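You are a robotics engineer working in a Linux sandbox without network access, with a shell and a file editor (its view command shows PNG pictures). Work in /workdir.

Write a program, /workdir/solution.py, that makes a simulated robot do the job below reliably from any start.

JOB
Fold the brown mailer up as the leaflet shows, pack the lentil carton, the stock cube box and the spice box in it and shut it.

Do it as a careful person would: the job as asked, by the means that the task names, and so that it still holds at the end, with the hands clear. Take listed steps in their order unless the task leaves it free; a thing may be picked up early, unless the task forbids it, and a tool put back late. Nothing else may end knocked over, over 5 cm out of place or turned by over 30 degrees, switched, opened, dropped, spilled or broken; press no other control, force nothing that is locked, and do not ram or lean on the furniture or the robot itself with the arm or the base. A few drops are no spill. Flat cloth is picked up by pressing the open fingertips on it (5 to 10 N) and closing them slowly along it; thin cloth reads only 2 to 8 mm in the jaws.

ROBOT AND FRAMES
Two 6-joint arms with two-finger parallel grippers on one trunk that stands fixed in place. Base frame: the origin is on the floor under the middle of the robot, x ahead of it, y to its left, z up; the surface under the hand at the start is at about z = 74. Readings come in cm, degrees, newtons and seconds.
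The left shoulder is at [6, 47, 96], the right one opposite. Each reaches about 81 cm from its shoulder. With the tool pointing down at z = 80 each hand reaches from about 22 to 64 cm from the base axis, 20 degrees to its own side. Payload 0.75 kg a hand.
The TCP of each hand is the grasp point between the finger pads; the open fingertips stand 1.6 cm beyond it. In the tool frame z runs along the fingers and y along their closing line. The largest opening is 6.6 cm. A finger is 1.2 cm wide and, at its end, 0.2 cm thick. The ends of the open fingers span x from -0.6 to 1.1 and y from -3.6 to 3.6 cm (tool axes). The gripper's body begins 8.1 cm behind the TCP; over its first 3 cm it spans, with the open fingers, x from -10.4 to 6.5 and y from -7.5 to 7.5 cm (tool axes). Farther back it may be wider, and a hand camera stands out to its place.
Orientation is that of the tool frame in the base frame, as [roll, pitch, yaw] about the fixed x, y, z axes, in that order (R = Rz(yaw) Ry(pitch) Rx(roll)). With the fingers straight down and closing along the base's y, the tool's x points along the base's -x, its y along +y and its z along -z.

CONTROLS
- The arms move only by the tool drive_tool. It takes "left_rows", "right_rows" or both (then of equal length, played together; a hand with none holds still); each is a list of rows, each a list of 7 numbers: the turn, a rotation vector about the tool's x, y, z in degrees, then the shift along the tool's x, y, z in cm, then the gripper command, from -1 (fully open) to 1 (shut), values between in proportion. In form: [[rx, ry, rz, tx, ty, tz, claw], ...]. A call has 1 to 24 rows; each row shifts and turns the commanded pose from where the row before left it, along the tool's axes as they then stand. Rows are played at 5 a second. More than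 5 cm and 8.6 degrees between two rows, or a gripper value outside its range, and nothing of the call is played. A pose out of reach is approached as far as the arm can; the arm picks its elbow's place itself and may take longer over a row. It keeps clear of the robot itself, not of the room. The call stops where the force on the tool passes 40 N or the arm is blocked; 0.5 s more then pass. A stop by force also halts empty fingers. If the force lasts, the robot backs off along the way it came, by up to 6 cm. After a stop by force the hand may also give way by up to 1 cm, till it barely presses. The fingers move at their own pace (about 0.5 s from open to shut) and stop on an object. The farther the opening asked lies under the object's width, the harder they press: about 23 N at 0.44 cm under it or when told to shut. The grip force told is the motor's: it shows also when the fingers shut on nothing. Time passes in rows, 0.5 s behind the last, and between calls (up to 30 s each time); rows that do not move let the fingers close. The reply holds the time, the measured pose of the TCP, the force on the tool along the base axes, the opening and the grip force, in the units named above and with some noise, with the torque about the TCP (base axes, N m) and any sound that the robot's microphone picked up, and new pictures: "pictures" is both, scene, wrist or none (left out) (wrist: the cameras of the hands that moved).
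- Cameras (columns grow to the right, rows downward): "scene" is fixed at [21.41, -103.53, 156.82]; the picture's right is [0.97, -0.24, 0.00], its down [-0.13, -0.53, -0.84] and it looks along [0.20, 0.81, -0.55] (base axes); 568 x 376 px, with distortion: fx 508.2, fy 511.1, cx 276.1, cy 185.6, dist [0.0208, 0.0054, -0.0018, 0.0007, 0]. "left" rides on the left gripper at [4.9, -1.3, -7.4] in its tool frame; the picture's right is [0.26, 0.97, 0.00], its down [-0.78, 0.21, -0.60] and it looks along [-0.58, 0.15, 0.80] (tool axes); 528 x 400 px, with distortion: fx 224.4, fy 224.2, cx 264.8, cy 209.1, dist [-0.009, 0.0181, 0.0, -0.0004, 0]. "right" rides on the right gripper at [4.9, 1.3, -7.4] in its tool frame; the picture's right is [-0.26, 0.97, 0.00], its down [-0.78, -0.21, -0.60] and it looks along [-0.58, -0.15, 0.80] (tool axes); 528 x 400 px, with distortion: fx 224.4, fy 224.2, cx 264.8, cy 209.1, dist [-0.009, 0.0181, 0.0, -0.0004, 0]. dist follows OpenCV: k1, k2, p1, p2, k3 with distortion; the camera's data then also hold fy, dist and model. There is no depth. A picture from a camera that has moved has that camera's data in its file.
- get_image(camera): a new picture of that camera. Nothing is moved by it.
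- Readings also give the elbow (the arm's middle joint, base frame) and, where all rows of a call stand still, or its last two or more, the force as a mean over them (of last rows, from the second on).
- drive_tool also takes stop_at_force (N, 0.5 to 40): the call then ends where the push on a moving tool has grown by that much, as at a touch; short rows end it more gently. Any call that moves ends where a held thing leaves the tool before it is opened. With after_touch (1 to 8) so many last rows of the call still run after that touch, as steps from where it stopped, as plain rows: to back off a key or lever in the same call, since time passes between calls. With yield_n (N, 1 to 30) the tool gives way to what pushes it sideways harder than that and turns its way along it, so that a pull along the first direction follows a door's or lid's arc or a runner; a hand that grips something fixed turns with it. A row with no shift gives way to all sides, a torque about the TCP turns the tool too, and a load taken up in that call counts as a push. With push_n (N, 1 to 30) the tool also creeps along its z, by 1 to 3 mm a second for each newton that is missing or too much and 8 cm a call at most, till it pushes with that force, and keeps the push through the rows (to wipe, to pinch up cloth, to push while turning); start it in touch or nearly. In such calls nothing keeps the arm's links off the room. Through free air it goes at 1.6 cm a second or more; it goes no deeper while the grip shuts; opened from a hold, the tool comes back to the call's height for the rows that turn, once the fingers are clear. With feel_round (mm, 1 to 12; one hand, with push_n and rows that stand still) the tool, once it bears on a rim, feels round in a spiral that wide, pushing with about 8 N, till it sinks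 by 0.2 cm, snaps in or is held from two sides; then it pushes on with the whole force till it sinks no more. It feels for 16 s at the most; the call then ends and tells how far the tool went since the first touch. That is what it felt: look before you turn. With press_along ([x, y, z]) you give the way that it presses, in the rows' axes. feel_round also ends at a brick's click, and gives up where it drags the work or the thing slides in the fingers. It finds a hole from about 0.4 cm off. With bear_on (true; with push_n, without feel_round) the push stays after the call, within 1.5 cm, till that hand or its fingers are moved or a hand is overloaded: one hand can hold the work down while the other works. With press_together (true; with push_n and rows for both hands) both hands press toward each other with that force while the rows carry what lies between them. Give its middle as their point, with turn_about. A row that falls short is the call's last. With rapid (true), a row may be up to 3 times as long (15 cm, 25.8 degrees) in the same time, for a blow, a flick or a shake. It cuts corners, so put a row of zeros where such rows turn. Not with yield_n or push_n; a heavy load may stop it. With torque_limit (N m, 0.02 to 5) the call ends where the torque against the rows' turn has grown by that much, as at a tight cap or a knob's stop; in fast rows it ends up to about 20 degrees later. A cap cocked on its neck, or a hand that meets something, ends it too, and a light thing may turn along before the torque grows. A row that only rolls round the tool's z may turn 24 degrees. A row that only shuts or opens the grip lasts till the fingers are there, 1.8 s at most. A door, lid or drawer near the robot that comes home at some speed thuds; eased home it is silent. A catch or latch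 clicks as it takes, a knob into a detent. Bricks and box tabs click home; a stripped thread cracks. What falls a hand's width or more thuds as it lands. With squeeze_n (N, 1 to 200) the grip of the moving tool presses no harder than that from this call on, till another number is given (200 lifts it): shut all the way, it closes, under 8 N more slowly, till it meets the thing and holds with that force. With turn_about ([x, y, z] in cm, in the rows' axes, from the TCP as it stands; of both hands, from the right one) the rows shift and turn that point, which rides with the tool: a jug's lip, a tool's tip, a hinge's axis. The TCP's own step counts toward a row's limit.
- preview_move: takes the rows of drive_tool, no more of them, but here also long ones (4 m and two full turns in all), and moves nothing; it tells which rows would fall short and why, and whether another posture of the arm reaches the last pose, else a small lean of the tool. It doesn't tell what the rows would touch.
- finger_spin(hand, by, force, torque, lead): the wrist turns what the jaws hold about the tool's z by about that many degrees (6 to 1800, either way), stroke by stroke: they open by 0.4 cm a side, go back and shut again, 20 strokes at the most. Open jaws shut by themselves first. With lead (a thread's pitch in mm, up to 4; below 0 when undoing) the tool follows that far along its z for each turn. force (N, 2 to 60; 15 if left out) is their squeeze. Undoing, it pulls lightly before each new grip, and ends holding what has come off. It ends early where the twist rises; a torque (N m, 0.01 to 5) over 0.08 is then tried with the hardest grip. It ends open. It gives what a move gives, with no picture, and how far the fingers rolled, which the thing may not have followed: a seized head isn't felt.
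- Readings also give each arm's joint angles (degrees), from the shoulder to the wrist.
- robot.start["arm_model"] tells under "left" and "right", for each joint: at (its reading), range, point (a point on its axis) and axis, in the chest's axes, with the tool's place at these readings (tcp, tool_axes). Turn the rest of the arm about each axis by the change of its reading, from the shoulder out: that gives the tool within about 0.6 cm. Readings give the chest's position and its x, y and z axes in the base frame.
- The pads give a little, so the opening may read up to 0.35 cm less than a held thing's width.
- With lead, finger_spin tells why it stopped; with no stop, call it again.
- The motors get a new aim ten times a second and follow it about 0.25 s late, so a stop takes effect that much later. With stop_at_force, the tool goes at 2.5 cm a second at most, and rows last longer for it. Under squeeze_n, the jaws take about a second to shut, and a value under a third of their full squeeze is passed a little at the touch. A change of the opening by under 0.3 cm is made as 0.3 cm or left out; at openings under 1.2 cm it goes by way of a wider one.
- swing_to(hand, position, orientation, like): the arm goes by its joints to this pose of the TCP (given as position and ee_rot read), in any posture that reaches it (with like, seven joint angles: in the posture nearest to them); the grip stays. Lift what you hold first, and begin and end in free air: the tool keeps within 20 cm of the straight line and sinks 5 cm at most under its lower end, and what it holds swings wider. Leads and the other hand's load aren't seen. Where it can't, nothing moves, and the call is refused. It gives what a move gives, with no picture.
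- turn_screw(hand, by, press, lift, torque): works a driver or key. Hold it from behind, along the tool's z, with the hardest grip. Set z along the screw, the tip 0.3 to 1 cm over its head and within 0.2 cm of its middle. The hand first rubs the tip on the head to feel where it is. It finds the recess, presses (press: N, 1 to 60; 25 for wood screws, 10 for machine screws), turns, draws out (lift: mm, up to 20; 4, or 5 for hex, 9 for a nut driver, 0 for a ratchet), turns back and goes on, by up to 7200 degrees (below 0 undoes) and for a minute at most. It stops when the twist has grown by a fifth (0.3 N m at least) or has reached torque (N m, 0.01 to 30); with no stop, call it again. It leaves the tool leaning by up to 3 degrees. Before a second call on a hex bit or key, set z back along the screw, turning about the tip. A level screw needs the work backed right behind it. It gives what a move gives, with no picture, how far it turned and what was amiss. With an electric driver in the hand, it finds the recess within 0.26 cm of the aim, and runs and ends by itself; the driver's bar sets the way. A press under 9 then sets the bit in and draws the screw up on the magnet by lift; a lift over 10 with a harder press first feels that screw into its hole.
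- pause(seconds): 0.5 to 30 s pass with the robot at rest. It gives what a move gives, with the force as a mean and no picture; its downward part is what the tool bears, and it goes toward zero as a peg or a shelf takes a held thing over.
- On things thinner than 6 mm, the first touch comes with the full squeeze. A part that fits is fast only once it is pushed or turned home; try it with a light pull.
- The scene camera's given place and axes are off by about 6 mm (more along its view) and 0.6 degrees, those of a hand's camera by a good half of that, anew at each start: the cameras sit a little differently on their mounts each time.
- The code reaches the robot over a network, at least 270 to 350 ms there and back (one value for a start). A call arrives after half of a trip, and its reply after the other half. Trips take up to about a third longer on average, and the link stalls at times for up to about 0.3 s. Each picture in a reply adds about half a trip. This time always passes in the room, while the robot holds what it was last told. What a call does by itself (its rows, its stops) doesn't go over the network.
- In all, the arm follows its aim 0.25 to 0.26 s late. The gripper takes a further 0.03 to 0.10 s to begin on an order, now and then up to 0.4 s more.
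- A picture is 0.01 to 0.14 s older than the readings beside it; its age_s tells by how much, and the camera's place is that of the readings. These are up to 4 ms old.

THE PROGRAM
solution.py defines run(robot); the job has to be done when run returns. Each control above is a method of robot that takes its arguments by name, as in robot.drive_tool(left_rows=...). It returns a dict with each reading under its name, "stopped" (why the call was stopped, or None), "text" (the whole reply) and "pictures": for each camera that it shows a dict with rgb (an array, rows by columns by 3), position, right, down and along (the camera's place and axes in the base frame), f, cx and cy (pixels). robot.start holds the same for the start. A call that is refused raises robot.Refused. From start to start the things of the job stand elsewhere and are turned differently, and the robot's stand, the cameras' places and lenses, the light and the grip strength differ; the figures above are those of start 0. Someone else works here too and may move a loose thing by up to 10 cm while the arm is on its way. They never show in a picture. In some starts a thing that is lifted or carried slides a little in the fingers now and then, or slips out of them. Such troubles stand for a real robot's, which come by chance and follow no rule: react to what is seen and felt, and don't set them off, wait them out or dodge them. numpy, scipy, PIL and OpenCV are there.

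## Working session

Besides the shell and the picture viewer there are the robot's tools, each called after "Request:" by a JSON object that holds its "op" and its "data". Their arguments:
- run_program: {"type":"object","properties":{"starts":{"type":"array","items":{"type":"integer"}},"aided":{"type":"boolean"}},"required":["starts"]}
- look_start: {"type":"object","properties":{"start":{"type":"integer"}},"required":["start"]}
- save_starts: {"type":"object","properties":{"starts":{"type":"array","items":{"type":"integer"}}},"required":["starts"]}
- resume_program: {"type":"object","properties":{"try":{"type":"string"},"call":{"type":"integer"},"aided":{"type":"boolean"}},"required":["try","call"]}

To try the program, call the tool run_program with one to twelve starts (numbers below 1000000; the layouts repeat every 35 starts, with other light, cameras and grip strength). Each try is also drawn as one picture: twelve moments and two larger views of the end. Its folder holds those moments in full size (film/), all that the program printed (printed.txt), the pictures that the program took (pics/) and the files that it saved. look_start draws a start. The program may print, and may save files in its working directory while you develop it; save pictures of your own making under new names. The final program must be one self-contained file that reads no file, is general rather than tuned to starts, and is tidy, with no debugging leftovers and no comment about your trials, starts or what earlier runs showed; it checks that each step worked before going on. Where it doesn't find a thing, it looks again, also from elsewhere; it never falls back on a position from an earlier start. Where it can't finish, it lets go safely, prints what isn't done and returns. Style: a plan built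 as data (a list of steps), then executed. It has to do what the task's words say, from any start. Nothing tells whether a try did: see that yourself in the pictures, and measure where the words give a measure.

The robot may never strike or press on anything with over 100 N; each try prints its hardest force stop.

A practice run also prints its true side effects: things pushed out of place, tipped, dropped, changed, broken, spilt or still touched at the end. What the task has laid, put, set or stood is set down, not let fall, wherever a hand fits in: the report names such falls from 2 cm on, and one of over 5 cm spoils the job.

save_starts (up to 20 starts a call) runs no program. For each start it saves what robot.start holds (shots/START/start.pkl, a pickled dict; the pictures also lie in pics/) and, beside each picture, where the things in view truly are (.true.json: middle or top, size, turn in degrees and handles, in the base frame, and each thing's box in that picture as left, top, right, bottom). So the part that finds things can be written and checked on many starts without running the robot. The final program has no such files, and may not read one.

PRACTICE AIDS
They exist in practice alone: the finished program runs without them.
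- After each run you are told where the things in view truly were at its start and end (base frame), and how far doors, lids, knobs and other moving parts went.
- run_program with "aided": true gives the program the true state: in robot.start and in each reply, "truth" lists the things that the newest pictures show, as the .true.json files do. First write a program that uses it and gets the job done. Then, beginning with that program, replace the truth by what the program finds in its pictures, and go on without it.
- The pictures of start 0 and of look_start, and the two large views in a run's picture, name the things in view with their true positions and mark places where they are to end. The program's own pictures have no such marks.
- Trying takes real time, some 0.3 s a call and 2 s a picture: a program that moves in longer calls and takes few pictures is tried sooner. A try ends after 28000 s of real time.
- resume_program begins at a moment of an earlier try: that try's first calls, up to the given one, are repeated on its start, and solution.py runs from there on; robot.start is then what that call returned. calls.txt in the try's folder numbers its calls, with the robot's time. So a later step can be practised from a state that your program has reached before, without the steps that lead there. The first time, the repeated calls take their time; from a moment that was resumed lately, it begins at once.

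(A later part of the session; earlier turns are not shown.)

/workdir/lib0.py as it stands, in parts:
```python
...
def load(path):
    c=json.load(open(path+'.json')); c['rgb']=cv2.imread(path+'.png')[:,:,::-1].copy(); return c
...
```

View /workdir/m101_in.png

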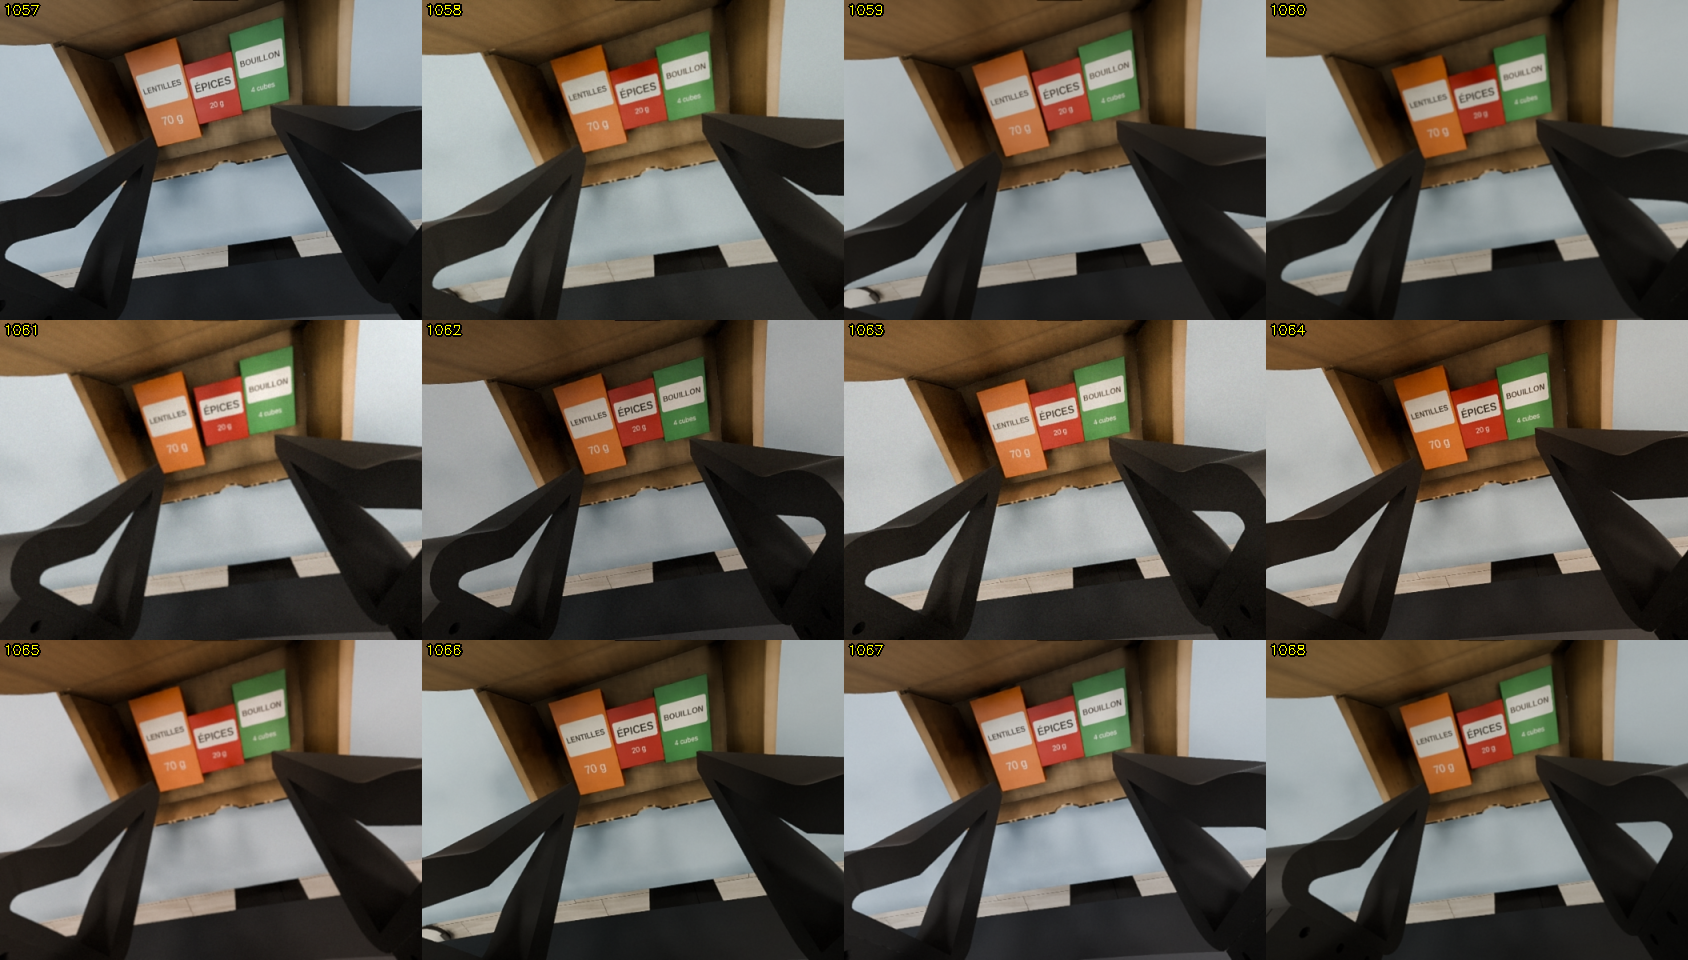

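View /workdir/m101_re.png

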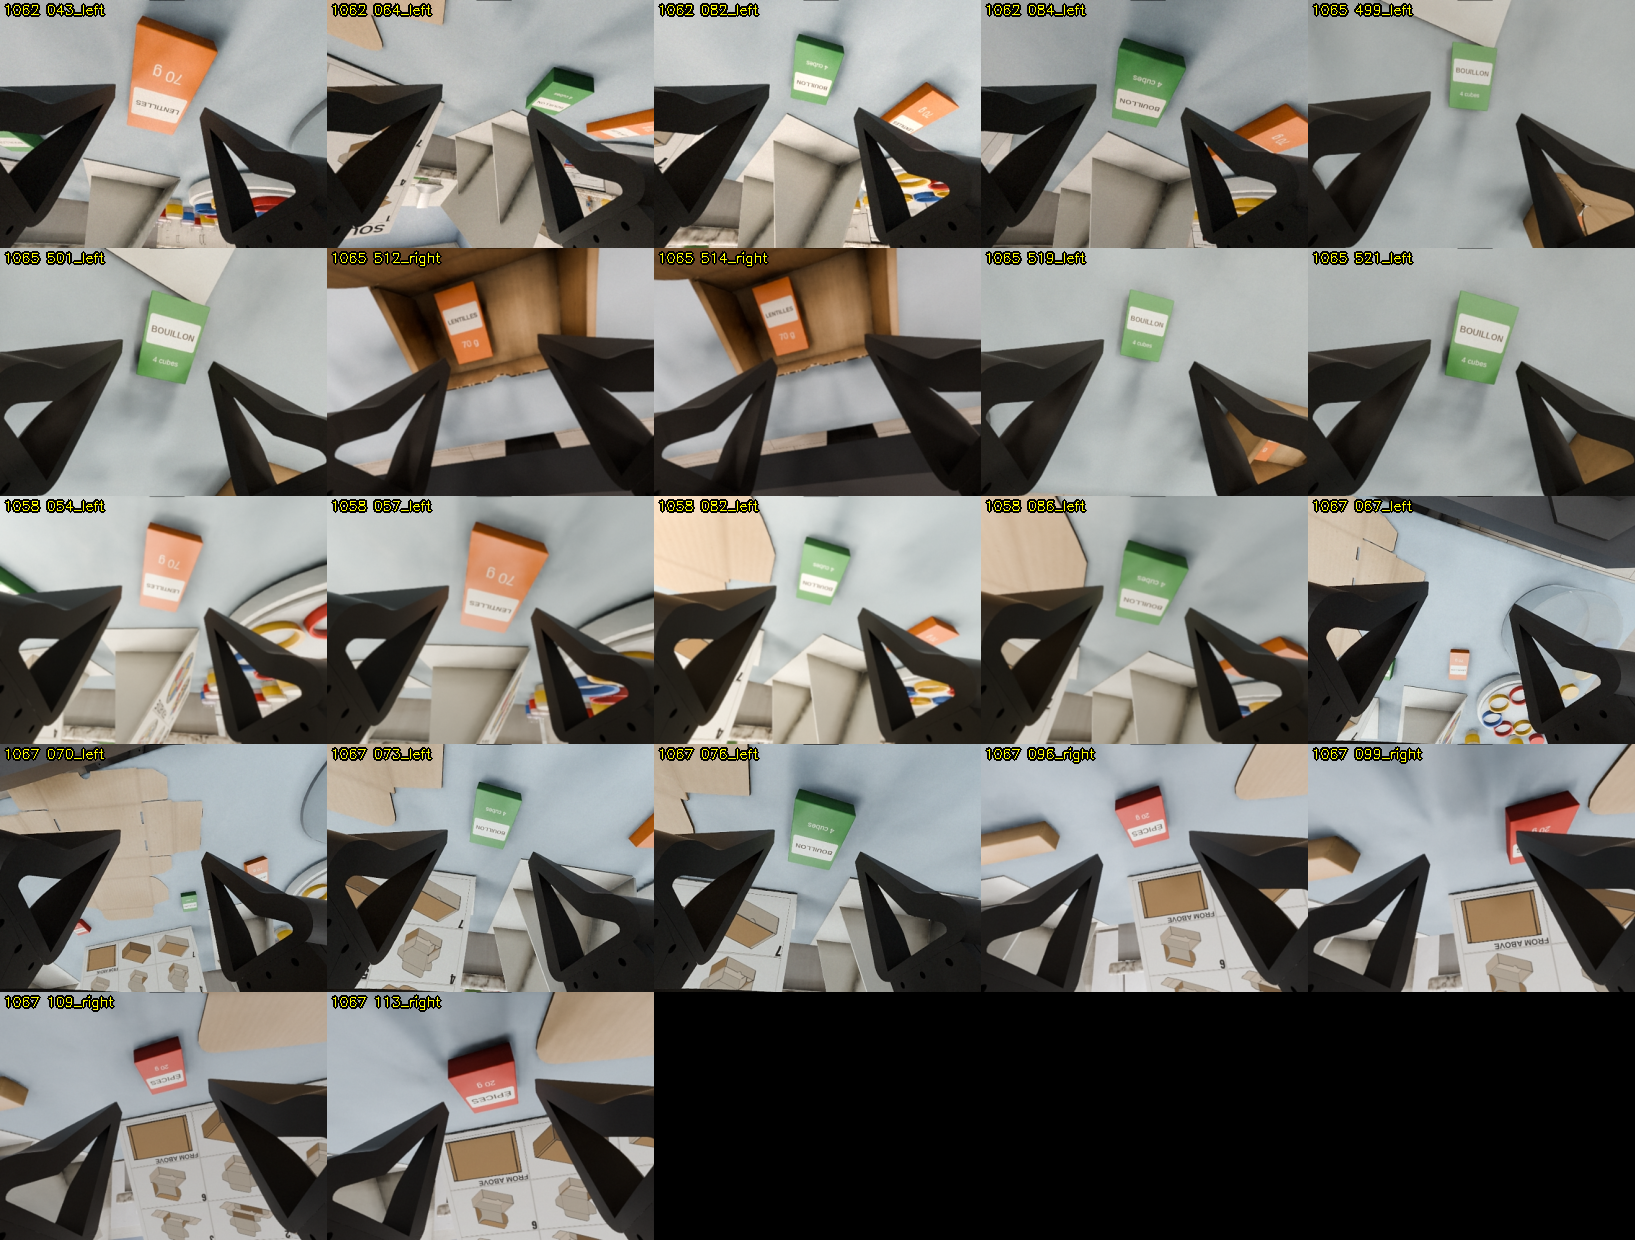

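```bash
cd /workdir && python3 - <<'E'
import json
for k,vs in ((1058,['036_left','040_left','054_left','057_left']),(1065,['499_left','501_left','519_left','521_left'])):
    for v in vs:
        j=json.load(open(f'runs/101_start{k}/pics/{v}.json'))
        print(k,v,[round(x,1) for x in j['position']])
E
echo 1058; sed -n '30,56p' runs/101_start1058/calls.txt | tr '\n' ';'; echo; echo 1065; sed -n '466,500p' runs/101_start1065/calls.txt | tr '\n' ';'; echo; ls runs/101_start1058/pics | grep png | sort -n | sed -n '14,32p' | tr '\n' ' '; echo; sed -n '/    def play/,/    def command/p' solution.py
```

```text
1058 036_left [43.8, 30.3, 88.9]
1058 040_left [44.9, 29.9, 84.6]
1058 054_left [41.2, 38.3, 88.9]
1058 057_left [42.3, 37.6, 84.7]
1065 499_left [56.1, 28.6, 91.5]
1065 501_left [56.8, 29.4, 87.1]
1065 519_left [50.8, 28.0, 91.3]
1065 521_left [51.6, 28.6, 87.0]
1058
30 36.0 s swing_to;31 37.2 s drive_tool;32 37.5 s get_image;33 39.2 s drive_tool;34 40.2 s drive_tool;35 40.5 s get_image;36 41.8 s drive_tool;37 43.4 s drive_tool;38 44.6 s drive_tool;39 45.7 s drive_tool;40 47.3 s drive_tool;41 48.5 s drive_tool;42 50.2 s swing_to;43 50.6 s get_image;44 51.1 s get_image;45 53.3 s swing_to;46 54.7 s drive_tool;47 55.0 s get_image;48 56.5 s drive_tool;49 56.8 s get_image;50 58.5 s drive_tool;51 60.0 s drive_tool;52 61.0 s drive_tool;53 62.5 s drive_tool;54 64.8 s drive_tool;55 65.8 s drive_tool;56 66.8 s drive_tool;
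1065
466 971.8 s drive_tool;467 972.1 s get_image;468 974.0 s drive_tool;469 974.3 s get_image;470 978.8 s drive_tool;471 979.2 s get_image;472 980.7 s swing_to;473 982.2 s drive_tool;474 982.6 s get_image;475 984.1 s drive_tool;476 984.5 s get_image;477 986.3 s drive_tool;478 987.7 s drive_tool;479 989.5 s drive_tool;480 995.2 s drive_tool;481 997.1 s drive_tool;482 998.1 s drive_tool;483 999.2 s drive_tool;484 1000.2 s drive_tool;485 1002.1 s drive_tool;486 1003.2 s drive_tool;487 1005.3 s drive_tool;488 1009.6 s drive_tool;489 1010.7 s swing_to;490 1013.8 s drive_tool;491 1015.6 s drive_tool;492 1016.0 s get_image;493 1020.6 s drive_tool;494 1021.7 s swing_to;495 1024.8 s drive_tool;496 1030.5 s drive_tool;497 1032.0 s drive_tool;498 1034.6 s drive_tool;499 1036.3 s drive_tool;500 1039.2 s drive_tool;
018_right.png 020_left.png 021_right.png 024_left.png 025_right.png 030_scene.png 031_left.png 032_right.png 033_scene.png 036_left.png 040_left.png 050_scene.png 051_scene.png 054_left.png 057_left.png 078_scene.png 079_scene.png 082_left.png 086_left.png 
    def play(self, commands, carrying=False, **options):
        """Sends the hands through these commanded (frame, opening) pairs.

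        Card may slide out of the fingers on the way, which stops both arms; they then go on as they were told.
        """
        slips = 0
        while any(commands.values()):
            rows = {hand + "_rows": [self.arms[hand].row_to(*command) for command in frames[:24]]
                    for hand, frames in commands.items()}
            reply = self.take(self.robot.drive_tool(pictures="none", **rows, **options))
            played = 24
            if reply["stopped"] or "out of reach" in reply["text"]:
                slid = re.search(r"row (\d+).*held thing left", reply["stopped"] or "")
                slips += 1
                if carrying or not slid or slips > 20:
                    self.forget_aims()
                    raise Stopped(reply["stopped"] or "a pose was out of reach")
                played = int(slid.group(1)) - 1
                for hand, arm in self.arms.items():
                    try:
                        self.command(hand, commands[hand][played][0] if hand in commands else arm.command, arm.joints)
                    except self.robot.Refused:
                        arm.command = arm.command_for(arm.joints, 0, np.zeros(3))
            commands = {hand: frames[played:] for hand, frames in commands.items()}

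    def command(self, hand, frame, like):
```

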